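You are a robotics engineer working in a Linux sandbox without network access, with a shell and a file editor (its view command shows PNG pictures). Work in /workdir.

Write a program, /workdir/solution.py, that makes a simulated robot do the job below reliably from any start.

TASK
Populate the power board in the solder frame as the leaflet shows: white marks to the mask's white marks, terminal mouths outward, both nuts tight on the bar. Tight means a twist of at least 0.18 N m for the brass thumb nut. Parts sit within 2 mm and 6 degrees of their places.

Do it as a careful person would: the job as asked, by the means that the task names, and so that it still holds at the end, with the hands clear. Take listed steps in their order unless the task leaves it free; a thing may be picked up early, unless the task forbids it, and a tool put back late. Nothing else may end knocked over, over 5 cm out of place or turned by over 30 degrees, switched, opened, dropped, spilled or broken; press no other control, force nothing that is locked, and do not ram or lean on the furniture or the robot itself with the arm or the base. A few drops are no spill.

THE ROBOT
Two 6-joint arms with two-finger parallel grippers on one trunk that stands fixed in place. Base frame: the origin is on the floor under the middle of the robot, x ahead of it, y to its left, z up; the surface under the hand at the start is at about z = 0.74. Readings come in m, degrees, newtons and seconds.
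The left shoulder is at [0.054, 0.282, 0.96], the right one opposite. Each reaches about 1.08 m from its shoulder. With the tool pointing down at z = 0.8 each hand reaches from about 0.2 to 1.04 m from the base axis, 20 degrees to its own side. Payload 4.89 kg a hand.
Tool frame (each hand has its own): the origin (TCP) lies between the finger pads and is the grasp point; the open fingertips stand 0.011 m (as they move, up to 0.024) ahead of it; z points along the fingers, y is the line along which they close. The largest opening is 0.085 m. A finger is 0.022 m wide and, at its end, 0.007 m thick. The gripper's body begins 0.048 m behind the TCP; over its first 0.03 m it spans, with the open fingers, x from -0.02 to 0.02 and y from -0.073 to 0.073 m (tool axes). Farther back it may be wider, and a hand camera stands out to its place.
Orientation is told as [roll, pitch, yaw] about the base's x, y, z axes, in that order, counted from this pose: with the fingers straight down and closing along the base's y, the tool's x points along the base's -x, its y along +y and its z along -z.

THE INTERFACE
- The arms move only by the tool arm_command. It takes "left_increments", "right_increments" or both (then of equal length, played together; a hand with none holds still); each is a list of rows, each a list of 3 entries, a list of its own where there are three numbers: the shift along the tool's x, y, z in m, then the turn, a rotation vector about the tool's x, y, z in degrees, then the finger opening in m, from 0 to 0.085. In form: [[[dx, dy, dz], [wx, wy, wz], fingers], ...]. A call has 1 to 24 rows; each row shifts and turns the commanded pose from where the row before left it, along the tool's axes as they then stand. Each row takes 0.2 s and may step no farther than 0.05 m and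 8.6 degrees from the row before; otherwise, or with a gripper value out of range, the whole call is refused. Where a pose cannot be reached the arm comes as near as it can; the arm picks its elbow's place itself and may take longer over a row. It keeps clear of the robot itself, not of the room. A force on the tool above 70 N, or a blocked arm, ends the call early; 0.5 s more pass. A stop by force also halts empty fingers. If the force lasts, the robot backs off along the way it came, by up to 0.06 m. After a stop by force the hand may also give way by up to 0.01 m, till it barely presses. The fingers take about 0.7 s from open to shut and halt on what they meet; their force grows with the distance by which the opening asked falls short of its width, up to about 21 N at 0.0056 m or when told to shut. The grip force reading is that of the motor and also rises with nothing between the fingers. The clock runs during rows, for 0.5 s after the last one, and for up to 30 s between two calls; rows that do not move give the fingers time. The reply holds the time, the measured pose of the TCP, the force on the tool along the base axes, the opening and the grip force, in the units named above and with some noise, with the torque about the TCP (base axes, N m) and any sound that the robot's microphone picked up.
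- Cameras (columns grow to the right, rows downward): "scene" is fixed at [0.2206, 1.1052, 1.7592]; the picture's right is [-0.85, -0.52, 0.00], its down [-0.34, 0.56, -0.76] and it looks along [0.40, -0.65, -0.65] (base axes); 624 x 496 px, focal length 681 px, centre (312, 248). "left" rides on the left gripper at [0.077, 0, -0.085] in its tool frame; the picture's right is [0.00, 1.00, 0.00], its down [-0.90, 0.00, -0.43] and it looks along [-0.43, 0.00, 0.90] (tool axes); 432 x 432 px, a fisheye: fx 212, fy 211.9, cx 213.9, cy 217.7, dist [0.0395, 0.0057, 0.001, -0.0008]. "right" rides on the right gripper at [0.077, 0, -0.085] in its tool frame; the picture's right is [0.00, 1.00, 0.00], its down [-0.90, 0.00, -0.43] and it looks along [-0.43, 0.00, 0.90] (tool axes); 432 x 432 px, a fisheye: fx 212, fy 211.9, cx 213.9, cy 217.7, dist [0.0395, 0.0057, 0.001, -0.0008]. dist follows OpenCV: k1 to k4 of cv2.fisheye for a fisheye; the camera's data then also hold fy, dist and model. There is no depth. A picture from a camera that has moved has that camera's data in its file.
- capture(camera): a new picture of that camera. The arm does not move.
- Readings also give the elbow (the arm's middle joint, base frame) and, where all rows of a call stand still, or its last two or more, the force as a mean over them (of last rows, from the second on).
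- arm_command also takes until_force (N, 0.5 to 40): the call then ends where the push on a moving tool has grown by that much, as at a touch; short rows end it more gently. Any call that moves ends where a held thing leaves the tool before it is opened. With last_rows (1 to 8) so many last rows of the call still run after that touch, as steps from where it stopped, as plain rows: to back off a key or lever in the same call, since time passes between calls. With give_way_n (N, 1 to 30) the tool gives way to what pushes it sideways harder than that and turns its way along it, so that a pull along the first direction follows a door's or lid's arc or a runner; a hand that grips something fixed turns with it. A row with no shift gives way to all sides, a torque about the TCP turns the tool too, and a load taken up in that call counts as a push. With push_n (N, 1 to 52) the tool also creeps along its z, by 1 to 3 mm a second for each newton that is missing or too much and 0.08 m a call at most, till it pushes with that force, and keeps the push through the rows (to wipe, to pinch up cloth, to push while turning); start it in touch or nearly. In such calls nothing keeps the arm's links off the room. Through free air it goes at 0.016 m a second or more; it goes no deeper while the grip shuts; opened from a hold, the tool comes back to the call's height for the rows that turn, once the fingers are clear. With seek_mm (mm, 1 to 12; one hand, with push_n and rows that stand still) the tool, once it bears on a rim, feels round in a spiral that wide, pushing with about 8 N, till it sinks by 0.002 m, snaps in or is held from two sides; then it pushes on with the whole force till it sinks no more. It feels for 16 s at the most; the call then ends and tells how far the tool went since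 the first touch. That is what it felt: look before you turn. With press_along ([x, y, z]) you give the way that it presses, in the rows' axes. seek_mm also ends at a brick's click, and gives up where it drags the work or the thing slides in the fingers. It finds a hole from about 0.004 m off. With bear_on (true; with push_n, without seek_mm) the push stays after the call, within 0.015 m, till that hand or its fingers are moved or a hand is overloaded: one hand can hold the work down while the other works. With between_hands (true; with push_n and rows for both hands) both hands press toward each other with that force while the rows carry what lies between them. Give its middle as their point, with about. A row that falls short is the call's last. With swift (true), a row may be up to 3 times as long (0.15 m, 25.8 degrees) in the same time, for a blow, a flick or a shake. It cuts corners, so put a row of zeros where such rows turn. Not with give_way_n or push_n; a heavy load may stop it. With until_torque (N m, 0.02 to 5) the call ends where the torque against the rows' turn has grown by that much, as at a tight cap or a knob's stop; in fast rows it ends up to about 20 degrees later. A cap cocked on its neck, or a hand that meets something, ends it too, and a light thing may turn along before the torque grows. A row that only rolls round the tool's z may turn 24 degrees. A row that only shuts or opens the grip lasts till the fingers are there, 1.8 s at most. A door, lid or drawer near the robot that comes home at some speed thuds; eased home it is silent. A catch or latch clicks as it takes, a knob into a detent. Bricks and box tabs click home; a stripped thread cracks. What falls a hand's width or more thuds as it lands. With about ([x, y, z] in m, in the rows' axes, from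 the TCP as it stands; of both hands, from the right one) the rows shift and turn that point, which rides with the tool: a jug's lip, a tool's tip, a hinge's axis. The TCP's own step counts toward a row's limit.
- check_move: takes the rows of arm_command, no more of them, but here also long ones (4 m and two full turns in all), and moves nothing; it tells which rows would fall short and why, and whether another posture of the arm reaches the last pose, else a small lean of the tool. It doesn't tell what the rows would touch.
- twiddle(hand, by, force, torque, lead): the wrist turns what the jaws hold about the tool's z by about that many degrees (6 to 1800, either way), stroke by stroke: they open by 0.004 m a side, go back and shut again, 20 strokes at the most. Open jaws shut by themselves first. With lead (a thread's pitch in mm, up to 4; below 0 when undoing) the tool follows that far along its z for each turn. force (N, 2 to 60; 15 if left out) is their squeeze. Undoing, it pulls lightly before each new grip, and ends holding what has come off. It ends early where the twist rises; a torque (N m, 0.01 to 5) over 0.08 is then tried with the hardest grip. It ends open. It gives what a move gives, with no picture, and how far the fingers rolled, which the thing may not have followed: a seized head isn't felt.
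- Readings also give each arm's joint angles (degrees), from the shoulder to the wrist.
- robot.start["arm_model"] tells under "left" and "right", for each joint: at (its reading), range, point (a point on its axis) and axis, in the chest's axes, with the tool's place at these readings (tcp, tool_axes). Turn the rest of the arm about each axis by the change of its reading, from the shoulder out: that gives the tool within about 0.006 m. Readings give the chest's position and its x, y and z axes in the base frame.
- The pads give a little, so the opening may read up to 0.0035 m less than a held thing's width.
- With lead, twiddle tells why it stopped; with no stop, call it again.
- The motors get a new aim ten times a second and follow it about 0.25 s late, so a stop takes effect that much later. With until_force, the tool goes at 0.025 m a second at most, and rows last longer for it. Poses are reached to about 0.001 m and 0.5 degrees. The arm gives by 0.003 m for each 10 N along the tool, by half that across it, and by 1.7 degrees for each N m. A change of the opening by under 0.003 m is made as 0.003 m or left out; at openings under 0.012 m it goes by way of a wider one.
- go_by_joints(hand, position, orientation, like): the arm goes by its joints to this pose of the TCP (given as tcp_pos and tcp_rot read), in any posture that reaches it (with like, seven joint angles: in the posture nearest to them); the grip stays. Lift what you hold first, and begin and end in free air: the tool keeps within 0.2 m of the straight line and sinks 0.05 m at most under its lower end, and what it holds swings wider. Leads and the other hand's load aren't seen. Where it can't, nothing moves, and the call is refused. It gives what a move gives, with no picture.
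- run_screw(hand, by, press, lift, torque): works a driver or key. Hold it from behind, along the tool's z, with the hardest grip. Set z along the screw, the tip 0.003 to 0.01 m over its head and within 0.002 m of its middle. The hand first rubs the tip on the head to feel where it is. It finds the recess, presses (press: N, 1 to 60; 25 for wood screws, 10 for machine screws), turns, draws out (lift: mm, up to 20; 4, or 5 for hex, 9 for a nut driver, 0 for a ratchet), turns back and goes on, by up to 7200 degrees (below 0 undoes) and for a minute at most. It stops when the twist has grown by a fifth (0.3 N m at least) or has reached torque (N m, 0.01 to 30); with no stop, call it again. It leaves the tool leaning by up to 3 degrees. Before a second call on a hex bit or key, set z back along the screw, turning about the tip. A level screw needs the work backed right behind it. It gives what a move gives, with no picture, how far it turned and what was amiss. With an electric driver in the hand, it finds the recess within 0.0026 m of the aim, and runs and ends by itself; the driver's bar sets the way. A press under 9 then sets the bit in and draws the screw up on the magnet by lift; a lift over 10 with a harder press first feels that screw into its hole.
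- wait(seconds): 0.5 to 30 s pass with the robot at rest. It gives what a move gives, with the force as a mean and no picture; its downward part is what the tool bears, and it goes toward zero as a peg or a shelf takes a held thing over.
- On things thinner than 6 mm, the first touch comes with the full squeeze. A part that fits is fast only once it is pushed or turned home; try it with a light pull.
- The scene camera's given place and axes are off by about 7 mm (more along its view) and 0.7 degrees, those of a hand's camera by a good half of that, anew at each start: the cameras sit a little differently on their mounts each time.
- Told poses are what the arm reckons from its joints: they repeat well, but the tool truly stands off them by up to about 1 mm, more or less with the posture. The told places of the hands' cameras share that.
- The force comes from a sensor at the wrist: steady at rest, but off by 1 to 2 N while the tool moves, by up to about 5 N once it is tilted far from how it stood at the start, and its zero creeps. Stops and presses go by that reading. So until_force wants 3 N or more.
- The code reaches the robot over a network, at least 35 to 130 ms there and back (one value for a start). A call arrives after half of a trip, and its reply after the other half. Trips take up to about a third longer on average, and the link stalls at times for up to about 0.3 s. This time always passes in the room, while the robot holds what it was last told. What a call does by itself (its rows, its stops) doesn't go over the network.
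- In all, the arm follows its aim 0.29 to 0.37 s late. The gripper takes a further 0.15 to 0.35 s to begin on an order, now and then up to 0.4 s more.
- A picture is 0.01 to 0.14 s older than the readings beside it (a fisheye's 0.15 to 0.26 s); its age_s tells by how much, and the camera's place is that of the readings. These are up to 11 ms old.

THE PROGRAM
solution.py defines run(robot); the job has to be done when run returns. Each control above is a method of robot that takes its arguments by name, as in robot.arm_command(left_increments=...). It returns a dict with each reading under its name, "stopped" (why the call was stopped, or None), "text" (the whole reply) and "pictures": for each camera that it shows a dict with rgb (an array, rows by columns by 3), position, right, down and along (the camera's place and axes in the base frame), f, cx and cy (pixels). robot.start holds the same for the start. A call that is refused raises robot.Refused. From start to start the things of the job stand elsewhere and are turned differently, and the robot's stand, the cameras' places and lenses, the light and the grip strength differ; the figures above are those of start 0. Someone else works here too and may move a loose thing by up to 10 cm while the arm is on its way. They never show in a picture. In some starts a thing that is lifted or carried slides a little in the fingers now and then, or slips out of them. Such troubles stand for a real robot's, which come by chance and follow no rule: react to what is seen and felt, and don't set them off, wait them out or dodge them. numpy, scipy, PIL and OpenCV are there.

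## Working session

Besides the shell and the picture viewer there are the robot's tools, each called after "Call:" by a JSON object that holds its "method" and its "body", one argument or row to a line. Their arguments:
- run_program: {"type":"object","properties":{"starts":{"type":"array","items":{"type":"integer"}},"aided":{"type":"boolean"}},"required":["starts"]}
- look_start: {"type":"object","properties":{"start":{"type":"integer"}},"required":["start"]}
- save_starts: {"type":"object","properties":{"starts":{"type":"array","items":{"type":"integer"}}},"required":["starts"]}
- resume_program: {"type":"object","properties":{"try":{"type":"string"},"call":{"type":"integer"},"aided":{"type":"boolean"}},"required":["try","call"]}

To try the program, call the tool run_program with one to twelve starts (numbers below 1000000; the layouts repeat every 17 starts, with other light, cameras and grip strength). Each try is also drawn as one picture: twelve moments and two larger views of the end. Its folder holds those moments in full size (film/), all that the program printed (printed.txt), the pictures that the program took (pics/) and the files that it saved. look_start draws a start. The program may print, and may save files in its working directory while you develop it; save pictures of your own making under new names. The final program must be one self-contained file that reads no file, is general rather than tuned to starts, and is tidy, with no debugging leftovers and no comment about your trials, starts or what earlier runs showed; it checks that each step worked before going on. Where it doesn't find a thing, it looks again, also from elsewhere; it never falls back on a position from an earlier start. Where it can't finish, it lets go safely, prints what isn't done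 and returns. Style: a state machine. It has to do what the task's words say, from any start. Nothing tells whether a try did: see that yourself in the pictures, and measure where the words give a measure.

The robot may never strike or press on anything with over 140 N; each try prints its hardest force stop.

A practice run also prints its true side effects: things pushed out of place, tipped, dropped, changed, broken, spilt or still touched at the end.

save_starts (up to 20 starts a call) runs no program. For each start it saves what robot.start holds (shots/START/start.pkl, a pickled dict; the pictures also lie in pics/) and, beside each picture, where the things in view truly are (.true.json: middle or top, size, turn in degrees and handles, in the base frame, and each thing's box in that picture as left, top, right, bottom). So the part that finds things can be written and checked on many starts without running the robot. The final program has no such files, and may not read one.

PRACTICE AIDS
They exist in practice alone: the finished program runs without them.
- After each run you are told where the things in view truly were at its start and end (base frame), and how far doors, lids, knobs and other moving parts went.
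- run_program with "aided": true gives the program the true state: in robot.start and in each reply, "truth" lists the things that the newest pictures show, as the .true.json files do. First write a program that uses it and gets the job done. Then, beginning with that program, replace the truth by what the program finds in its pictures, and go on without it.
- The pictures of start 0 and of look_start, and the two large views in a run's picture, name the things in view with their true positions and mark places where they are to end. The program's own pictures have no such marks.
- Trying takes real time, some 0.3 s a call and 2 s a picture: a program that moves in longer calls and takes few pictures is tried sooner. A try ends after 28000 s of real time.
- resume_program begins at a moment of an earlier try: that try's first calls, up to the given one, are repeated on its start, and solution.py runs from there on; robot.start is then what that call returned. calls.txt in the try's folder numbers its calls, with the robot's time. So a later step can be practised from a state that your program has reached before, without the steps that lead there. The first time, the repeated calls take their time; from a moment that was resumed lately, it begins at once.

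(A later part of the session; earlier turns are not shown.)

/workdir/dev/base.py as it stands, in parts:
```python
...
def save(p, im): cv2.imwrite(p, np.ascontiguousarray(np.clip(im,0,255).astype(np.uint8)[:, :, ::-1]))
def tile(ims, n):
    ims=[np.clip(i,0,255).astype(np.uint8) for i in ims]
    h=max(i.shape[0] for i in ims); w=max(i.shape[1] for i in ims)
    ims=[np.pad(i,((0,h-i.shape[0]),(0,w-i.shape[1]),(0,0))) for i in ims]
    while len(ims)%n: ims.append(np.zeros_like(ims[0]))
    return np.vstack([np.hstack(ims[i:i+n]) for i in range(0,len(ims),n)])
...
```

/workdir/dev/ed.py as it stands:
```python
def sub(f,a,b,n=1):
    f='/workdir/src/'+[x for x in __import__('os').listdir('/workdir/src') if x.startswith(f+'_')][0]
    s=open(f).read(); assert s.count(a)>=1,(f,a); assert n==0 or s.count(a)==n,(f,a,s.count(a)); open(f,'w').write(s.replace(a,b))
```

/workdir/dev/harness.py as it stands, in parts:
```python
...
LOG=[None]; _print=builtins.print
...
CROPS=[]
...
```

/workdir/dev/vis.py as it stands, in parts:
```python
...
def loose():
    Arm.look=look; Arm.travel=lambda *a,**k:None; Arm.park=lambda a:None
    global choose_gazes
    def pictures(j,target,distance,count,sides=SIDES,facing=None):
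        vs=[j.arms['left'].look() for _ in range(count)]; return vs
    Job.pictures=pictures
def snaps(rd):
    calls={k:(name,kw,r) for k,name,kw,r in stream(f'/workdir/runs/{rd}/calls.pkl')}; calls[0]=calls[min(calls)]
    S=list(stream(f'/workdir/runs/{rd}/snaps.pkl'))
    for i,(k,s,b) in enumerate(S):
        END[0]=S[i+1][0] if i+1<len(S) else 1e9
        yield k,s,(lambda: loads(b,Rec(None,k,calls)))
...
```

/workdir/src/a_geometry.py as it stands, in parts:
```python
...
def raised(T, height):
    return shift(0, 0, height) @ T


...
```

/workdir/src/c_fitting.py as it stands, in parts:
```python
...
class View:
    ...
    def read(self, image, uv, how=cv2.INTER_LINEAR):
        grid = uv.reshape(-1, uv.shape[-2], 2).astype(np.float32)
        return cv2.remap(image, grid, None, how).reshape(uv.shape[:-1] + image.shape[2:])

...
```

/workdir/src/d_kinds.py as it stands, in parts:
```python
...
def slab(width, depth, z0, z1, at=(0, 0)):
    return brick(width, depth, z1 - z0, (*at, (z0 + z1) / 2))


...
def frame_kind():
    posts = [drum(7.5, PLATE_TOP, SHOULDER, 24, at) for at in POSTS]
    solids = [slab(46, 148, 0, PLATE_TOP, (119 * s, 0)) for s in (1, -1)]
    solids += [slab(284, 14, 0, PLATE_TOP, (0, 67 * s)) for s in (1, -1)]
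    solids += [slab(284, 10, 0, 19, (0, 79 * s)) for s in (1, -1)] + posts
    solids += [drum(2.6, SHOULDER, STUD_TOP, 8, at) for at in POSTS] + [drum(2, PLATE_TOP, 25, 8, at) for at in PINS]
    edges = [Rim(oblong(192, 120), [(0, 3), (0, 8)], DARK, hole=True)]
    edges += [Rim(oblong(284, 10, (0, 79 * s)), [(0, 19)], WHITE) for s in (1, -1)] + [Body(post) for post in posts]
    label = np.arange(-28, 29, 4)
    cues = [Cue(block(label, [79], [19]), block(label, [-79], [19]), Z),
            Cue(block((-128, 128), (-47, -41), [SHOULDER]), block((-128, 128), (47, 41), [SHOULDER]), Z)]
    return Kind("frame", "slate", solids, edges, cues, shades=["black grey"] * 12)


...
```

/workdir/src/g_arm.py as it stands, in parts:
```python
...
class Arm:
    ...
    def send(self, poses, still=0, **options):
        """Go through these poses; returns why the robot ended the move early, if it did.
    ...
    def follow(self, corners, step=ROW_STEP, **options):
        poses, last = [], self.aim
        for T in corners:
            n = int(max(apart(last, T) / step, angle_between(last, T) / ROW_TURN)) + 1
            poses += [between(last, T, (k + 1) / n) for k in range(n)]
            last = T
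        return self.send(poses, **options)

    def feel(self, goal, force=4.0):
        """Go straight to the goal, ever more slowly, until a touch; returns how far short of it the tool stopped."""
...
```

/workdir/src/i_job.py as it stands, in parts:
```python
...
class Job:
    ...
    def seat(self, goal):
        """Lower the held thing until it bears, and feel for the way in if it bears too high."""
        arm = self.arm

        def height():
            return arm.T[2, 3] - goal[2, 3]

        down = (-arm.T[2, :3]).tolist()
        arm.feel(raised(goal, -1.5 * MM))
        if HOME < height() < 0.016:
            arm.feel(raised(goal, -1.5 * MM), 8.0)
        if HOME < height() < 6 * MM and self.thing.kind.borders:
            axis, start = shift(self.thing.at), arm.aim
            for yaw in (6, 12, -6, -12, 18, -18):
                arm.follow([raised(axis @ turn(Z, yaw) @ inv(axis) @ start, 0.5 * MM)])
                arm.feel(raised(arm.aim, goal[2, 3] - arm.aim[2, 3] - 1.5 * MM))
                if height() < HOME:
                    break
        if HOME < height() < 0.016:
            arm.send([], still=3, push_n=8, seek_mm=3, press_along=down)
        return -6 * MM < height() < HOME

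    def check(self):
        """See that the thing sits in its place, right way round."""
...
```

```bash
cd /workdir; ls runs; cat src/c_fitting.py
```

```text
002_start0
003_start0
004_start0
005_start0
006_start0
007_start0
008_start0
009_start0
010_start0
011_start0
012_start0
012_start1
012_start2
013_start0
014_start0
015_start0
016_start0
017_start0
018_start0
019_start0
020_start0
020_start1
020_start2
020_start4
020_start5
020_start6
021_start0
021_start1
021_start2
021_start4
021_start5
021_start6
022_start0
023_start10
023_start11
023_start4
023_start7
023_start8
023_start9
024_start11
024_start16
024_start4
024_start7
025_start16
025_start7
026_start7
027_start7
028_start7
029_start7
030_start7
031_start11
032_start4
033_start16

# ---------------------------------------------------------------- pictures and outline fitting


def hull_order(points):
    return cv2.convexHull(np.asarray(points, np.float32), returnPoints=False).ravel()


def along_loop(corners, step, trim=0.0):
    """Evenly spread points on a closed line, and the line's direction at each."""
    span = np.roll(corners, -1, 0) - corners
    length = np.linalg.norm(span, axis=1)
    ends = np.cumsum(length)
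    s = np.arange(step / 2, ends[-1], step)
    k = np.searchsorted(ends, s)
    rest = ends[k] - s
    keep = (length[k] < 4 * trim) | (np.minimum(rest, length[k] - rest) >= trim)
    way = unit(span[k])
    return (corners[k] + way * (length[k] - rest)[:, None])[keep], way[keep]


def hull_seen_from(corners, eye):
    """The corners of a convex body that make up its outline, in order."""
    ahead = unit(corners.mean(0) - eye)
    side = unit(np.cross(ahead, [0.6, 0.48, 0.64] if abs(ahead @ [0.6, 0.48, 0.64]) < 0.9 else X))
    ray = corners - eye
    depth = np.maximum(ray @ ahead, 1e-3)
    return corners[hull_order(1000 * np.c_[ray @ side, ray @ np.cross(ahead, side)] / depth[:, None])]


class Body:
    """A convex body, told by its corners; its edges in a picture are its outline."""

    def __init__(self, corners, tone=None, step=0.8):
        self.corners, self.tone, self.step = corners * MM, tone, step * MM

    def edges(self, eye):
        points, way = along_loop(hull_seen_from(self.corners, eye), self.step, 1.2 * MM)
        outward = unit(np.cross(way, points - eye))
        return points, way, outward * np.sign(np.sum(outward * (points - self.corners.mean(0)), 1))[:, None]


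class Rim:
    """The edge of a plate or of a hole in it; levels are the (outward step, height) of its profile."""

    def __init__(self, outline, levels, tone, hole=False, step=2.5):
        self.points, self.way = along_loop(np.c_[outline, np.zeros(len(outline))] * MM, step * MM, 1.2 * MM)
        self.outward = np.cross(self.way, Z) * (-1 if hole else 1)
        self.levels, self.tone = np.array(levels, float) * MM, tone

    def edges(self, eye):
        ray = eye - self.points - self.levels[0, 1] * Z
        slope = np.sum(ray * self.outward, 1) / np.maximum(ray[:, 2], 1e-3)
        level = self.levels[np.argmax(self.levels[:, 0] - slope[:, None] * self.levels[:, 1], 1)]
        return self.points + self.outward * level[:, :1] + Z * level[:, 1:], self.way, self.outward


def oblong(width, depth, at=(0, 0)):
    return np.array([[-1, -1], [1, -1], [1, 1], [-1, 1]]) * [width / 2, depth / 2] + at


def circle(diameter, at=(0, 0)):
    return around(np.arange(0, 360, 7.5))[:, :2] * diameter / 2 + at


TABLE_COLOUR = np.array([190.0, 190.0, 169.0])


def all_of(*terms):
    return np.clip(np.minimum.reduce(terms), -1, 1)


def colour_evidence(rgb, name):
    """From -1 to 1: how surely each pixel of a balanced picture has one of the named colours.

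    A name that ends in "?" is that of a print: it counts neither for a pixel nor against it.
    """
    r, g, b = np.moveaxis(rgb + 10, -1, 0)
    warm, cool, light = np.log(r / g), np.log(b / g), np.maximum(np.maximum(r, g), b) - 10
    rules = dict(
        table=lambda: all_of((0.075 - np.hypot(warm, cool + 0.115)) / 0.025, (light - 80) / 20),
        white=lambda: all_of((0.13 - abs(warm)) / 0.04, (0.11 - abs(cool - 0.05)) / 0.03, (light - 110) / 25),
        grey=lambda: all_of((0.13 - abs(cool - warm - 0.14)) / 0.06, (0.11 - abs(warm + 0.06)) / 0.04,
                            (light - 50) / 25),
        black=lambda: all_of((92 - light) / 25, (0.5 - abs(warm)) / 0.15, (0.6 - abs(cool)) / 0.15),
        slate=lambda: all_of((135 - light) / 25, (0.45 - abs(warm)) / 0.1, (0.25 - abs(cool - 0.15)) / 0.08),
        red=lambda: all_of((warm - 0.52) / 0.15, (cool + 0.45) / 0.15, (0.3 - cool) / 0.15),
        pink=lambda: all_of((0.17 - abs(warm - 0.29)) / 0.06, (0.13 - abs(cool - 0.09)) / 0.05, (light - 110) / 25),
        purple=lambda: all_of((cool - 0.3) / 0.12, (warm - 0.02) / 0.1, (light - 45) / 20),
        blue=lambda: all_of((cool - 0.2) / 0.08, (-0.17 - warm) / 0.12, (light - 70) / 20),
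        green=lambda: all_of((-0.22 - warm) / 0.12, (0.08 - cool) / 0.08, (light - 55) / 20),
        orange=lambda: all_of((warm - 0.2) / 0.08, (-0.25 - cool) / 0.12, (cool + 0.35 + 2.2 * warm) / 0.2),
        coil=lambda: all_of((np.maximum(warm, 0) - cool - 0.24) / 0.08,
                            np.maximum((0.26 - warm) / 0.08, (130 - light) / 20), (0.6 - warm - 0.4 * cool) / 0.15),
        brass=lambda: all_of((-0.28 - 2.4 * abs(warm - 0.12) - cool) / 0.15, (light - 55) / 20))
    return np.maximum.reduce([0.6 * rules[word[:-1]]() - 0.4 if word.endswith("?") else rules[word]()
                              for word in name.split()]).astype(np.float32)


class View:
    """One picture of a hand camera with its pose, and the part of it that nothing blocks."""

    def __init__(self, picture, mount=np.eye(4)):
        self.rgb = picture["rgb"].astype(np.float32)
        self.maps = {}
        u, _, vt = np.linalg.svd(np.array([picture[k] for k in ("right", "down", "along")], float).T)
        self.told = pose(u @ vt, picture["position"])
        self.focal = float(picture["f"]), float(picture["fy"])
        self.middle = float(picture["cx"]), float(picture["cy"])
        self.bend = [float(k) for k in picture["dist"]]
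        self.free = np.zeros(self.rgb.shape[:2], np.uint8)
        cv2.circle(self.free, tuple(np.round(self.middle).astype(int)), int(self.focal[0] * 1.08), 1, -1)
        self.free[:4] = self.free[-4:] = self.free[:, :4] = self.free[:, -4:] = 0
        self.mount(mount)

    def mount(self, correction):
        self.T = self.told @ correction
        self.eye = self.T[:3, 3]

    def moved(self, step):
        """The same picture, as if the camera had been carried along by this step."""
        other = copy.copy(self)
        other.told = step @ self.told
        other.mount(inv(self.told) @ self.T)
        return other

    def table_tint(self, start, widths):
        """The logs of the table's red and blue over its green, and its green, as this camera shows them."""
        sample = cv2.blur(self.rgb, (3, 3))[::4, ::4][self.free[::4, ::4] > 0]
        sample = sample[sample.min(1) > 70]
        tint, found, green = np.log(sample[:, ::2] / sample[:, 1:2]), start, 185.0
        for width in widths:
            near = np.linalg.norm(tint - found, axis=1) < width
            if near.sum() > 400:
                found, green = np.median(tint[near], 0), np.median(sample[near, 1])
        return found, green

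    def balance(self, cast):
        """Scale the colours so that the table gets its standard colour."""
        green = self.table_tint(cast, (0.04, 0.03))[1]
        self.rgb *= (TABLE_COLOUR / green / np.exp([cast[0], 0, cast[1]])).astype(np.float32)

    def map(self, name):
        """A picture-sized map: "light", its log "shade", "ridge" (thin light lines) or the evidence for colours."""
        if name not in self.maps:
            if name == "light":
                self.maps[name] = self.rgb.min(2)
            elif name == "shade":
                self.maps[name] = np.log(self.map("light") + 15)
            elif name == "ridge":
                thin = cv2.morphologyEx(self.map("light"), cv2.MORPH_TOPHAT, np.ones((5, 5), np.uint8))
                self.maps[name] = cv2.dilate(thin, cv2.getStructuringElement(cv2.MORPH_CROSS, (3, 3)))
            else:
                self.maps[name] = colour_evidence(cv2.GaussianBlur(self.rgb, (0, 0), 0.6), name)
            for old in list(self.maps)[:-5]:
                del self.maps[old]
        return self.maps[name]

    def pixels(self, Q):
        """Where points given in the camera's frame show."""
        x, y = Q[..., 0], Q[..., 1]
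        r = np.sqrt(x * x + y * y) + 1e-12
        off = np.minimum(np.arctan2(r, Q[..., 2]), 1.9)
        t, (k1, k2, k3, k4) = off * off, self.bend
        scale = off * (1 + t * (k1 + t * (k2 + t * (k3 + t * k4)))) / r
        return np.stack([x * scale * self.focal[0] + self.middle[0], y * scale * self.focal[1] + self.middle[1]], -1)

    def project(self, points):
        kind = np.float32 if points.size > 9000 else float
        return self.pixels((points.astype(kind) - self.eye.astype(kind)) @ self.T[:3, :3].astype(kind))

    def without(self, bodies, margin=2):
        """The same view with the pixels of these convex bodies marked as blocked."""
        other = copy.copy(self)
        other.free = self.free.copy()
        for corners in bodies:
            if put(inv(self.T), corners)[:, 2].max() > 0.005:
                rim = self.project(along_loop(hull_seen_from(corners, self.eye), 1.5 * MM)[0])
                rim = [np.round(rim * 8).astype(np.int32)]
                cv2.fillPoly(other.free, rim, 0, shift=3)
                cv2.polylines(other.free, rim, True, 0, 2 * margin + 1, shift=3)
        return other

    def read(self, image, uv, how=cv2.INTER_LINEAR):
        grid = uv.reshape(-1, uv.shape[-2], 2).astype(np.float32)
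        return cv2.remap(image, grid, None, how).reshape(uv.shape[:-1] + image.shape[2:])

    def clear(self, uv):
        return self.read(self.free, uv, cv2.INTER_NEAREST) > 0

    def find_edges(self, T, piece, reach):
        """Search across each model edge for the picture's edge: (points, normals, offsets, number sought)."""
        points, way, outward = piece.edges(put(inv(T), self.eye))
        if not len(points):
            return points, np.zeros((0, 2)), np.zeros(0), 0
        uv = self.project(put(T, points))
        along = unit(self.project(put(T, points + 1e-4 * way)) - uv)
        normal = along[:, ::-1] * [1, -1]
        normal *= np.sign(np.sum(normal * (self.project(put(T, points + 1e-4 * outward)) - uv), 1))[:, None]
        s = np.arange(-reach - 1, reach + 1.01, 0.5)
        line = uv[:, None] + s[:, None] * normal[:, None]
        colours = sum(self.read(self.rgb, line + k * along[:, None], cv2.INTER_CUBIC) for k in (-1, 0, 1)) / 3
        change = colours[:, :-2] - colours[:, 2:]
        rise = np.linalg.norm(change, axis=2) if piece.tone is None else change @ unit(np.array(piece.tone))
        inner = rise[:, 1:-1]
        peaks = inner * (inner >= rise[:, :-2]) * (inner >= rise[:, 2:]) * self.clear(line)[:, 2:-2]
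        best = np.argmax(peaks * np.exp(-0.7 * (s[2:-2] / reach) ** 2), 1)
        rows = np.arange(len(best))
        a, b, c = rise[rows, best], rise[rows, best + 1], rise[rows, best + 2]
        offset = s[best + 2] + 0.25 * np.clip((a - c) / np.minimum(a - 2 * b + c, -1e-6), -1, 1)
        seen = self.clear(uv)
        ok = seen & (peaks[rows, best] > 7)
        return points[ok], normal[ok], (np.sum(normal * uv, 1) + offset)[ok], int(seen.sum())


def fit_outline(views, pieces, place, spread, reaches_px=(5, 3, 2, 1.5), mount=None):
    """Fit parameters so that the model's edges meet the pictures' edges.

    place(x, k) is the model's pose for view k and spread the prior deviation of each parameter;
    mount(x), if given, is the camera's correction. Returns x and the share of edge points that agree.
    """
    spread = np.asarray(spread, float)
    x, share = np.zeros(len(spread)), 0.0

    def camera(view, x):
        return view.T if mount is None else view.told @ mount(x)

    def misfit(x):
        return np.concatenate([np.sum(view.pixels(put(inv(camera(view, x)) @ place(x, k), points)) * normal, 1) - level
                               for k, (view, (points, normal, level)) in enumerate(zip(views, found))])

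    for reach in reaches_px:
        found, sought = [], 0
        for k, view in enumerate(views):
            T = view.T @ inv(camera(view, x)) @ place(x, k)
            hits = [view.find_edges(T, piece, reach) for piece in pieces]
            found.append([np.concatenate([hit[i] for hit in hits]) for i in range(3)])
            sought += sum(hit[3] for hit in hits)
        r = misfit(x)
        if len(r) < 8:
            return x, 0.0
        slope = np.stack([(misfit(x + 1e-5 * e) - r) / 1e-5 for e in np.eye(len(x))], 1)
        step = np.zeros(len(x))
        for width in np.geomspace(0.6 * reach, max(0.2 * reach, 0.4), 8):
            weight = 0.7 / (1 + ((r + slope @ step) / width) ** 2) ** 2 / width ** 2
            step = -np.linalg.solve(slope.T @ (weight[:, None] * slope) + np.diag(spread ** -2.0),
                                    slope.T @ (weight * r) + x * spread ** -2.0)
        x = x + step
        share = np.sum(abs(misfit(x)) < 0.7) / max(sought, 1)
    return x, share
```

```bash
cd /workdir; cat src/e_finding.py; grep -n "solids\[" src/*.py | cut -c1-170
```

```text
# ---------------------------------------------------------------- finding things in pictures

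CHART_CORNER, CHART_STEP, CHART_SHAPE = np.array([0.48, -0.72]), 0.002, (400, 780)
CHART_GRID = (np.stack(np.indices(CHART_SHAPE), -1) * CHART_STEP + CHART_CORNER).astype(np.float32)


def chart_points(height):
    return np.dstack([CHART_GRID, np.zeros(CHART_SHAPE, np.float32) + np.float32(TABLE + height)])


def chart_cells(points):
    """The (row, column) of the table chart under each point."""
    cells = np.round((np.asarray(points)[..., :2] - CHART_CORNER) / CHART_STEP).astype(int)
    return tuple(np.clip(cells[..., i], 0, CHART_SHAPE[i] - 1) for i in (0, 1))


def chart(views, height, colour, flattest=0.55):
    """The evidence for a colour at some height over the table, from all views; steep views count most."""
    points = chart_points(height)
    total, weights = np.zeros(CHART_SHAPE, np.float32), np.full(CHART_SHAPE, 2e-3, np.float32)
    for view in views:
        near = np.argwhere(unit(view.eye - points[::4, ::4])[..., 2] > flattest) * 4
        if len(near):
            part = tuple(slice(near[:, i].min(), near[:, i].max() + 1) for i in (0, 1))
            uv = view.project(points[part])
            weight = view.clear(uv) * np.maximum(unit(view.eye - points[part])[..., 2] - flattest, 0) ** 2
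            weights[part] += weight
            total[part] += weight * view.read(view.map(colour), uv)
    return total / weights


def paint(image, T, corners, value=1.0, margin=0.0):
    """Fill the outline of a convex body, seen from above, into a chart."""
    cells = ((put(T, corners)[:, :2] - CHART_CORNER) / CHART_STEP)[:, ::-1]
    rim = [np.round(cells[hull_order(cells)] * 8).astype(np.int32)]
    cv2.fillPoly(image, rim, value, shift=3)
    if margin:
        cv2.polylines(image, rim, True, value, int(2 * margin / CHART_STEP) + 1, shift=3)


def disc(radius):
    return cv2.getStructuringElement(cv2.MORPH_ELLIPSE, (2 * int(round(radius / CHART_STEP)) + 1,) * 2)


def match_shape(evidence, filled, empty, yaws):
    """The level pose at which some solids best cover the evidence and others stay off it, and how well (up to 1)."""
    half = 2 * int(np.abs(np.vstack(empty)[:, :2]).max() / CHART_STEP * 0.72) + 1
    middle = CHART_CORNER + (half - 0.5) * CHART_STEP

    def coarse(image):
        return cv2.resize(image, None, fx=0.5, fy=0.5, interpolation=cv2.INTER_AREA)

    best, evidence = (None, -9.0), coarse(evidence)
    for yaw in yaws:
        shapes = np.zeros((2, 2 * half, 2 * half), np.float32)
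        for shape, solids in zip(shapes, (filled, empty)):
            for solid in solids:
                paint(shape, flat(*middle, 0, yaw), solid)
        on, off = coarse(shapes[0]), coarse(np.maximum(shapes[1] - shapes[0], 0))
        score = cv2.filter2D(evidence, -1, 0.65 * on / on.sum() - 0.35 * off / off.sum(), borderType=cv2.BORDER_CONSTANT)
        cell = np.unravel_index(np.argmax(score), score.shape)
        if score[cell] > best[1]:
            best = (flat(*(CHART_CORNER + (2 * np.array(cell) + 0.5) * CHART_STEP), TABLE, yaw), score[cell])
    return best


def match_flat(kind, evidence):
    """Where a large flat thing (its first solids) lies on a chart of its colour, but for a half turn."""
    wider = [solid + np.sign(solid - solid.mean(0)) * 0.012 for solid in kind.solids[:4]]
    T, score = match_shape(evidence, kind.solids[:4], wider, np.arange(0, 180, 3))
    return shift(0, 0, -kind.bottom) @ T, score


def nudged(T, x):
    """The pose, shifted and turned about its own origin by a small step along the outer axes."""
    return pose(twist(x)[:3, :3] @ T[:3, :3], T[:3, 3] + x[:3])


def refine(kind, T, views, play, lean, reaches_px=(4, 3, 2, 1.5)):
    """Fit a pose to the edges, free by about play (m) along and lean (rad) about the base's axes."""
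    spread = np.r_[np.broadcast_to(play, 3), np.broadcast_to(lean, 3)]
    x, share = fit_outline(views, kind.edges, lambda x, k: nudged(T, x), spread, reaches_px)
    return nudged(T, x), share


def orient(kind, T, views, trust=0.0):
    """Of the poses with this outline, the one that the cues speak for, and by how much over any unlike one."""
    if not kind.cues:
        return T, 9.0
    poses = T @ kind.turns
    alike = np.array([turn(Z, yaw)[:3, :3] for yaw in kind.alike])

    def nearness(P):
        traces = np.einsum("kij,nij->kn", P[:3, :3] @ alike, poses[:, :3, :3]).max(0)
        return np.maximum(1 - np.arccos(np.clip((traces - 1) / 2, -1, 1)) / 0.7, 0)

    votes = sum(cue.judge(views, poses) for cue in kind.cues) + trust * nearness(T) - 1e-3 * (np.arange(len(poses)) > 0)
    best = poses[np.argmax(votes)]
    lead = votes.max() - votes[nearness(best) == 0].max()
    if kind.borders:
        yaws = np.arange(-28, 28.5)
        best, turns = T if trust and angle_between(best, T) < 32 else best, np.array([turn(Z, yaw) for yaw in yaws])
        contrast = sum(border.contrast(view, poses) for view in views
                       for poses in [refine(kind, best, [view], 0.15 * MM, 1e-4, (2, 1.5))[0] @ turns]
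                       for border in kind.borders)
        best = best @ turns[np.argmax(np.convolve(contrast, [0.25, 0.5, 0.25], "same") - 0.08 * (yaws / 12) ** 2)]
    return best, lead


def inside(corners, points, margin=0.0):
    planes = ConvexHull(corners).equations
    near = ((points >= corners.min(0) - margin) & (points <= corners.max(0) + margin)).all(-1)
    near[near] = (points[near] @ planes[:, :-1].T + planes[:, -1]).max(-1) <= margin
    return near


VOXEL = 1.5 * MM


@lru_cache
def postures_of(kind):
    """The ways a part may lie or lean: rotations, leans, the origin's height, and voxels just in and outside it."""
    cloud = np.random.default_rng(0).uniform(-0.026, 0.026, (20000, 3))
    depth = [np.any([inside(solid, cloud, margin * MM) for solid in kind.solids], 0) for margin in (-3, -1, 2, 4)]
    tips = [(0, 0)] + [(lean, way) for lean in (14, 28) for way in range(0, 360, 60)]
    ways = [(turn(Z, yaw) @ turn(around(float(way)), lean) @ rest, lean) for rest in kind.rests
            for yaw in range(0, 1 if kind.round and abs(rest[2, 2]) > 0.99 else 180 if kind.cues else 360, 15)
            for lean, way in tips]
    probes = [np.array([np.round(put(R, points) / VOXEL) for R, _ in ways], np.int32)
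              for points in (cloud[depth[1] & ~depth[0]][:70], cloud[depth[3] & ~depth[2]][:50])]
    heights = np.array([-put(R, np.vstack(kind.solids))[:, 2].min() for R, _ in ways])
    return [R for R, _ in ways], np.array([lean for _, lean in ways]), heights, *probes


class Fill:
    """How well a part, in each of its postures, fills the space near a point that has its colour in all views."""

    def __init__(self, kind, views, near, floor, ground):
        self.kind, self.views, self.floor, self.ground = kind, views, floor, ground
        self.corner, shape = np.r_[near[:2] - 0.042, TABLE - 0.012], (58, 58, int((ground + 0.066) / VOXEL) + 2)
        voxels = (np.stack(np.indices(shape), -1) * VOXEL + self.corner).reshape(shape[0], -1, 3).astype(np.float32)
        total, seen, least = 0.0, 0.3, np.where(voxels[..., 2] < TABLE + floor, -1, 1)
        for view in views:
            uv = view.project(voxels)
            value, clear = view.read(view.map(kind.printed), uv), view.clear(uv)
            total, seen, least = total + value * clear, seen + clear, np.minimum(least, np.where(clear, value, 1))
        self.fill, self.spill = (total / seen).ravel().astype(np.float32), least.ravel().astype(np.float32)
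        self.strides = np.array([shape[1] * shape[2], shape[2], 1], np.int32)
        self.area = block(*[range(20, 38, 2)] * 2, range(shape[2])).astype(np.int32)
        self.rotations, self.leans, self.heights, self.within, self.without = postures_of(kind)

    def best_place(self, k, cells, low, high):
        """The score and the pose at the best of these cells for posture k, its foot between two heights."""
        lift = self.corner[2] + cells[:, 2] * VOXEL - TABLE - self.heights[k]
        cells = cells[(lift > low - VOXEL / 2) & (lift <= high + VOXEL / 2)]
        if not len(cells):
            return -9.0, np.eye(4)
        start = (cells @ self.strides)[:, None]
        score = (self.fill.take(start + self.within[k] @ self.strides, mode="clip").mean(1)
                 - 0.5 * self.spill.take(start + self.without[k] @ self.strides, mode="clip").mean(1))
        at = self.corner + cells[np.argmax(score)] * VOXEL
        at[2] = TABLE + self.heights[k] + low if low == high else at[2]
        return score.max() - 0.002 * self.leans[k], shift(at) @ self.rotations[k]

    def best_few(self, poses, shifts, count):
        """Of these poses, each with its best shift: the unlike ones whose outlines suit the pictures best."""
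        scores = np.array([likeness(self.kind, T, self.views, shifts).mean(0) for T in poses])
        chosen = []
        for k in np.argsort(-scores.max(1)):
            T = shift(shifts[np.argmax(scores[k])]) @ poses[k]
            if len(chosen) < count and all(outline_gap(self.kind, T, other) > 0.0028 for other in chosen):
                chosen.append(T)
        return chosen

    def resting(self):
        """Rough poses at which the part lies flat on the floor or on the ground beside it, or stands on its leads."""
        kind, floors = self.kind, (self.floor, self.ground)[:1 + (self.ground > self.floor + 0.004)]
        rests = list(product(floors, kind.rests)) + [(self.floor + LEAD * MM, kind.rests[0])] * (not kind.round)
        poses = [self.best_place(k, self.area, height, height)[1] for k in np.flatnonzero(self.leans == 0)
                 for height, rest in rests if np.allclose(self.rotations[k][2], rest[2])]
        return self.best_few(poses, block(*[range(-3, 4)] * 2, [0]) * VOXEL, 4)

    def leaning(self):
        """Rough poses at which the part may lean on something as high as the ground."""
        span = (-0.0015, self.ground + 0.006)
        T = max((self.best_place(k, self.area, *span) for k in np.flatnonzero(self.leans == 0)), key=itemgetter(0))[1]
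        cells = (np.round((T[:3, 3] - self.corner) / VOXEL) + block(*[range(-3, 4)] * 3)).astype(np.int32)
        places = sorted((self.best_place(k, cells, *span) for k in range(len(self.leans))), key=itemgetter(0))
        return self.best_few([T for _, T in places[-60:]], block(*[range(-1, 2)] * 3) * VOXEL, 4)


def outline_gap(kind, A, B, ways=unit(np.random.default_rng(1).normal(size=(60, 3)))):
    """How far apart the surfaces of a part at two poses lie at most."""
    a, b = ((put(T, np.vstack(kind.solids)) @ ways.T).max(0) for T in (A, B))
    return abs(a - b).max()


def likeness(kind, T, views, shifts=0 * Z):
    """For each view (and each shift of the part), from -1 to 1: does its colour fill its outline and end there?"""
    hull, marks = Body(np.vstack([edge.corners for edge in kind.edges]) / MM, step=2.0), []
    for view in views:
        points, _, outward = hull.edges(put(inv(T), view.eye))
        rings = np.stack([points * 0.3, points * 0.65, points - 1.5 * MM * outward, points + 2.2 * MM * outward])
        uv = view.project(put(T, rings) + shifts[..., None, None, :])
        value, clear = view.read(view.map(kind.printed), uv), view.clear(uv)
        marks.append(np.sum(value * clear * [[0.15], [0.2], [0.3], [-0.35]], (-2, -1))
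                     / len(points) / np.maximum(clear.mean((-2, -1)), 0.5))
    return np.array(marks)


def locate_part(kind, views_at, near, floor, ground):
    """The best pose of a part of this kind near a point, and its merit (above 1 for a good fit).

    views_at(point) gives the views with all that may hide a thing at that point marked as blocked.
    """
    def fit(T, bonus, *freedom):
        views = views_at(T[:3, 3])
        T, share = refine(kind, T, views, *freedom)
        return T, share + bonus + likeness(kind, T, views).mean()

    fill = Fill(kind, views_at(near + (ground - floor) * Z), near, floor, ground)
    fits = [fit(T, 0.1, (0.002, 0.002, 0.0002), (0.005, 0.005, 0.12)) for T in fill.resting()]
    if 0.6 < max(merit for _, merit in fits) < 1.65:
        fits += [fit(T, 0.0, 0.002, 0.12, (3, 2, 1.5)) for T in fill.leaning()]
    return max(fits, key=itemgetter(1))
src/d_kinds.py:219:    width, depth = np.ptp(kind.solids[0][:, :2], axis=0) / MM + 0.6
src/e_finding.py:71:    wider = [solid + np.sign(solid - solid.mean(0)) * 0.012 for solid in kind.solids[:4]]
src/e_finding.py:72:    T, score = match_shape(evidence, kind.solids[:4], wider, np.arange(0, 180, 3))
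src/f_world.py:217:        off = put(thing.T, kind.solids[0]) - put(goal, kind.solids[0]) if kind in LARGE else [thing.at - goal[:3, 3]]
src/f_world.py:224:        charts = [np.where(self.table, chart(views, height + kind.solids[0][:, 2].max() - kind.bottom, kind.colour), -1)
```

```bash
cd /workdir; cat dev/rep.py; cat dev/vis.py; grep -h -A3 "CHECK board" runs/02[0-5]*/log.txt | grep sits | cut -c1-150
```

```text
# replay a run offline (robot replies as recorded) and show the log: rep.py RUN FROMCALL [TOCALL] [grep]
import sys,re
exec(open('/workdir/dev/harness.py').read()); LOG[0]=io.StringIO(); CFG['CROPS']=True
to=int(sys.argv[3]) if len(sys.argv)>3 else 1e9
rd=sys.argv[1]; n0=int(sys.argv[2])
CFG.pop('STOP',0)
snaps=[(k,s) for k,s,b in stream(f'/workdir/runs/{rd}/snaps.pkl') if n0<=k<to]
calls={k:(name,kw,r) for k,name,kw,r in stream(f'/workdir/runs/{rd}/calls.pkl')}; calls[0]=calls[min(calls)]
want=sys.argv[5].split(',') if len(sys.argv)>5 else None
for k,s,b in stream(f'/workdir/runs/{rd}/snaps.pkl'):
    if n0<=k<to and (s in want if want else s not in('choose','plan','carry','look_again')):
        j=loads(b,Rec(None,k,calls))
        try: log('   ->',getattr(j,s)())
        except (Stop,Setback) as e: log('STOP',e)
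for l in LOG[0].getvalue().split('\n'):
    if re.search(sys.argv[4] if len(sys.argv)>4 else '.',l): _print(l[:170])
if CROPS: save('/workdir/v/a.png',tile(CROPS[:48],8))
# loose replay of vision states: vis.py 'states' 'kinds regex' RUN...   (motion is taken from the record)
import sys,re
exec(open('/workdir/dev/harness.py').read()); LOG[0]=io.StringIO(); CFG.pop('STOP',0); CFG['CROPS']=True
NAMES={'transformer':TRANSFORMER,'large':BIG,'choke':CHOKE,'film':FILM,'purple':PURPLE,'relay':RELAY,'terminal':TERMINAL,'nut':NUT}
def truth(S):
    TR={}
    for f in glob.glob(f'/workdir/shots/{S%17}/pics/*.true.json'):
        for t in json.load(open(f))['things']:
            for n,k in NAMES.items():
                if n in t['name']: TR[tuple(t['centre'])]=(k,np.array(t['centre']),t['tilt'])
    return list(TR.values())
_look=Arm.look
def look(a):
    rob=a.robot; arms={a.side:a,a.partner.side:a.partner}
    while True:
        if rob.n+1 not in rob.replay or rob.n+1>END[0]: raise Stop('end')
        name,kw,r=rob.replay[rob.n+1]
        if name=='capture': return _look(arms[kw['camera']])
        rob.n+=1
        for s in arms:
            if s+'_increments' in kw: arms[s].note(r); arms[s].aim=arms[s].T
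END=[0]
def loose():
    Arm.look=look; Arm.travel=lambda *a,**k:None; Arm.park=lambda a:None
    global choose_gazes
    def pictures(j,target,distance,count,sides=SIDES,facing=None):
        vs=[j.arms['left'].look() for _ in range(count)]; return vs
    Job.pictures=pictures
def snaps(rd):
    calls={k:(name,kw,r) for k,name,kw,r in stream(f'/workdir/runs/{rd}/calls.pkl')}; calls[0]=calls[min(calls)]
    S=list(stream(f'/workdir/runs/{rd}/snaps.pkl'))
    for i,(k,s,b) in enumerate(S):
        END[0]=S[i+1][0] if i+1<len(S) else 1e9
        yield k,s,(lambda: loads(b,Rec(None,k,calls)))
def middle(t): return put(t.T,[0,0,(t.kind.corners[:,2].min()+t.kind.top)/2])
if __name__=='__main__':
  loose(); RES=[]
  hook(World,'identify',lambda w,a,r,pre: RES.append((a,r)))
  for rd in sys.argv[3:]:
    TR=truth(int(rd.split('start')[1]))
    for k,s,get in snaps(rd):
        if s not in sys.argv[1].split(','): continue
        j=get(); RES.clear(); n0=len(CROPS)
        if s=='look' and not re.search(sys.argv[2],j.thing.kind.name): continue
        try: nxt=getattr(j,s)()
        except (Stop,Setback) as e: nxt=str(e)
        out=[]
        for a,r in RES:
            near=min(TR,key=lambda t:np.linalg.norm((t[1]-a[1])[:2])); d=np.linalg.norm((near[1]-a[1])[:2])
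            if r is None:
                if d<.02: out.append(f'MISS-{near[0].name[:5]}')
                continue
            e=(middle(r)-near[1])*1000
            bad=near[0] is not r.kind or np.linalg.norm(e)>3
            if s=='look' or bad: out.append('%s%s m%.2f s%.1f%s'%(r.kind.name[:5],'' if a[3]==FINE else '~',r.merit,min(r.sureness,2),(' new' if d>.03 else ' WRONG-'+near[0].name[:5] if near[0] is not r.kind else ' ERR%s'%e.round()) if bad else ''))
        if s!='look': out.append('missing '+','.join(t[0].name[:5] for t in TR if all(np.linalg.norm((t[1]-x.at)[:2])>.015 for x in j.world.things if x.kind in PARTS))+' n=%d'%len(j.world.loose_parts()))
        _print(rd[2:].replace('start',''),k,s,'->',nxt,'|',' | '.join(out))
  if CROPS: save('/workdir/v/a.png',tile(CROPS[:48],8))
    sits 1 1.3mm 0.2deg [-0.1  0.1 -0.1] [ 1.3  0.4 -0.1] s9.00
    sits 1 1.4mm 0.4deg [-0.3  0.2 -0. ] [ 1.3  0.6 -0.1] s9.00
    sits 1 1.0mm 0.4deg [0.2 0.2 0.3] [ 0.5 -0.8 -0.3] s9.00
    sits 1 1.5mm 0.1deg [-0.1 -0.   0. ] [ 1.5  0.2 -0.1] s9.00
    sits 1 0.9mm 0.5deg [-0.3 -0.4 -0. ] [ 0.4 -0.4  0.7] s9.00
    sits 1 0.9mm 0.6deg [-0.6 -0.1 -0.1] [ 0.6 -0.5  0.2] s9.00
    sits 1 0.9mm 0.3deg [ 0.1  0.2 -0.2] [ 0.8 -0.  -0.4] s9.00
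    sits 1 2.5mm 0.7deg [-0.6  0.3  0.2] [-0.  -1.7 -1.8] s9.00
    sits 1 1.2mm 0.3deg [ 0.3  0.2 -0. ] [ 0.9 -0.4 -0.5] s9.00
    sits 1 0.8mm 0.4deg [ 0.3 -0.1 -0. ] [ 0.3 -0.7  0.1] s9.00
    sits 1 2.3mm 0.9deg [-0.7  0.4 -0.2] [ 0.7 -1.3 -1.8] s9.00
    sits 1 1.1mm 0.5deg [ 0.5  0.2 -0. ] [ 1.   0.5 -0.1] s9.00
    sits 1 2.0mm 0.2deg [-0.1 -0.2  0.1] [-0.3  1.9 -2.4] s9.00
    sits 1 1.6mm 0.6deg [0.4 0.4 0.1] [ 1.6 -0.1 -0.6] s9.00
    sits 1 2.1mm 0.5deg [0.2 0.4 0.2] [ 2.1  0.4 -0.4] s9.00
    sits 1 2.0mm 0.5deg [-0.   0.5 -0.1] [ 1.9  0.4 -0.7] s9.00
    sits 1 1.8mm 0.7deg [ 0.5  0.4 -0.4] [ 1.8 -0.  -0.2] s9.00
    sits 1 0.2mm 0.6deg [0.6 0.2 0.1] [ 0.2 -0.1 -1.4] s9.00
    sits 1 1.3mm 0.4deg [-0.1  0.4  0. ] [ 0.1 -1.3 -1.5] s9.00
```

```bash
cd /workdir; cat dev/ed.py; cat > /tmp/e1.py <<'E'
exec(open('/workdir/dev/ed.py').read())
sub('d','''    solids = [slab(46, 148, 0, PLATE_TOP, (119 * s, 0)) for s in (1, -1)]
    solids += [slab(284, 14, 0, PLATE_TOP, (0, 67 * s)) for s in (1, -1)]
''','''    solids = []
    for x, y, top in ((96, 60, LEDGE), (101, 65, PLATE_TOP)):
        solids += [slab(142 - x, 148, 0, top, ((142 + x) / 2 * s, 0)) for s in (1, -1)]
        solids += [slab(284, 74 - y, 0, top, (0, (74 + y) / 2 * s)) for s in (1, -1)]
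''')
sub('d','shades=["black grey"] * 12','shades=["black grey"] * len(solids)')
sub('i','''        down = (-arm.T[2, :3]).tolist()
        arm.feel(raised(goal, -1.5 * MM))
        if HOME < height() < 0.016:
            arm.feel(raised(goal, -1.5 * MM), 8.0)
''','''        down, highest = (-arm.T[2, :3]).tolist(), 0.032 if self.thing.kind in LARGE else 0.016
        arm.feel(raised(goal, -1.5 * MM))
        if height() > 0.016:
            arm.follow([raised(goal, height() + 3 * MM)], still=3)
            arm.feel(raised(goal, -1.5 * MM))
        if HOME < height() < 0.016:
            arm.feel(raised(goal, -1.5 * MM), 8.0)
''')
sub('i','''        if HOME < height() < 0.016:
            arm.send([], still=3, push_n=8, seek_mm=3, press_along=down)
        return''','''        while HOME < height() < highest:
            highest = height() - 3 * MM
            arm.send([], still=3, push_n=8, seek_mm=3, press_along=down)
        return''')
E
python3 /tmp/e1.py; grep -l "CHECK board" runs/02[0-5]*/log.txt | while read f; do r=$(basename $(dirname $f)); n=$(grep "CHECK board" $f | head -1 | sed -E 's/#([0-9]+).*/\1/'); echo $r $n; done > /tmp/boards.txt; cat /tmp/boards.txt | head -30
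cat > dev/t30.py <<'E'
# replay check states offline: t30.py kindregex RUN...
import sys,re
exec(open('/workdir/dev/vis.py').read().split("if __name__")[0])
loose()
for rd in sys.argv[2:]:
    for k,s,get in snaps(rd):
        if s!='check': continue
        j=get()
        if not re.search(sys.argv[1],j.thing.kind.name): continue
        LOG[0]=io.StringIO()
        try: nxt=j.check()
        except (Stop,Setback) as e: nxt=str(e)
        _print(rd,k,j.thing.kind.name[:6],nxt,*[l.strip()[:110] for l in LOG[0].getvalue().split('\n') if 'sits' in l or 'TRUE' in l],sep=' | ')
if CROPS: save('/workdir/v/a.png',tile(CROPS[:48],8))
E
python3 dev/t30.py board 021_start0 021_start1 021_start2 021_start4 021_start5 021_start6 023_start* 024_start* 025_start* 2>&1 | cut -c1-220
```

```text
def sub(f,a,b,n=1):
    f='/workdir/src/'+[x for x in __import__('os').listdir('/workdir/src') if x.startswith(f+'_')][0]
    s=open(f).read(); assert s.count(a)>=1,(f,a); assert n==0 or s.count(a)==n,(f,a,s.count(a)); open(f,'w').write(s.replace(a,b))
020_start0 71
020_start1 70
020_start2 150
020_start4 73
020_start5 70
021_start0 72
021_start1 71
021_start2 72
021_start4 71
021_start5 71
021_start6 70
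023_start10 90
023_start11 70
023_start4 92
023_start7 71
023_start8 73
023_start9 72
021_start0 | 72 | board | choose | sits 1 0.8mm 0.1deg [-0.  -0.  -0.1] [ 0.7 -0.4  0.2] s9.00
021_start1 | 71 | board | choose | sits 1 0.8mm 0.6deg [ 0.3  0.2 -0.5] [ 0.8  0.1 -0.3] s9.00
021_start2 | 72 | board | choose | sits 1 1.4mm 0.5deg [-0.5  0.2 -0.2] [-0.1 -1.4 -2. ] s9.00
021_start4 | 71 | board | choose | sits 1 1.0mm 0.3deg [ 0.3  0.  -0.1] [ 0.9 -0.4 -0.5] s9.00
021_start5 | 71 | board | choose | sits 1 0.8mm 0.4deg [ 0.4 -0.1 -0. ] [ 0.3 -0.7  0.1] s9.00
021_start6 | 70 | board | choose | sits 1 1.5mm 0.7deg [-0.4  0.5 -0.3] [ 0.7 -1.3 -1.8] s9.00
Traceback (most recent call last):
  File "/workdir/dev/t30.py", line 6, in <module>
    for k,s,get in snaps(rd):
                   ~~~~~^^^^
  File "<string>", line 30, in snaps
  File "<string>", line 105, in stream
FileNotFoundError: [Errno 2] No such file or directory: '/workdir/runs/023_start*/calls.pkl'
```

```bash
cd /workdir; python3 dev/t30.py board 021_start2 021_start6 023_start{4,7,8,9,10,11} 2>&1 | cut -c1-220
```

```text
021_start2 | 72 | board | choose | sits 1 1.4mm 0.5deg [-0.5  0.2 -0.2] [-0.1 -1.4 -2. ] s9.00
021_start6 | 70 | board | choose | sits 1 1.5mm 0.7deg [-0.4  0.5 -0.3] [ 0.7 -1.3 -1.8] s9.00
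023_start4 | 92 | board | choose | sits 1 1.6mm 0.4deg [0.3 0.2 0.2] [ 1.6 -0.2 -0.6] s9.00
023_start7 | 71 | board | look_again | sits 1 2.2mm 0.7deg [0.3 0.6 0.3] [ 2.1  0.4 -0.5] s9.00 | sits 3 None [0. 0. 0.] [0. 0. 0.] s9.00
023_start7 | 98 | board | look_again | sits 1 2.0mm 0.7deg [ 0.2  0.6 -0. ] [ 2.   0.3 -0.7] s9.00 | sits 3 None [0. 0. 0.] [0. 0. 0.] s9.00
023_start7 | 132 | board | choose | sits 1 1.8mm 0.9deg [ 0.7  0.4 -0.4] [ 1.8 -0.  -0.2] s9.00
023_start8 | 73 | board | choose | sits 1 0.2mm 0.6deg [0.6 0.2 0.1] [ 0.2 -0.1 -1.4] s9.00
023_start9 | 72 | board | choose | sits 1 1.3mm 0.4deg [ 0.2  0.3 -0.1] [ 0.  -1.3 -2. ] s9.00
023_start10 | 90 | board | choose | sits 1 1.2mm 0.6deg [ 0.5  0.4 -0. ] [ 1.1  0.5 -0.2] s9.00
023_start11 | 70 | board | choose | sits 1 1.9mm 0.2deg [-0.2 -0.1 -0.1] [-0.3  1.9 -2.6] s9.00 | sits 3 1.5mm 1.0deg [ 0.7  0.6 -0.3] [-1.1  0.3  0.6] s9.00
```

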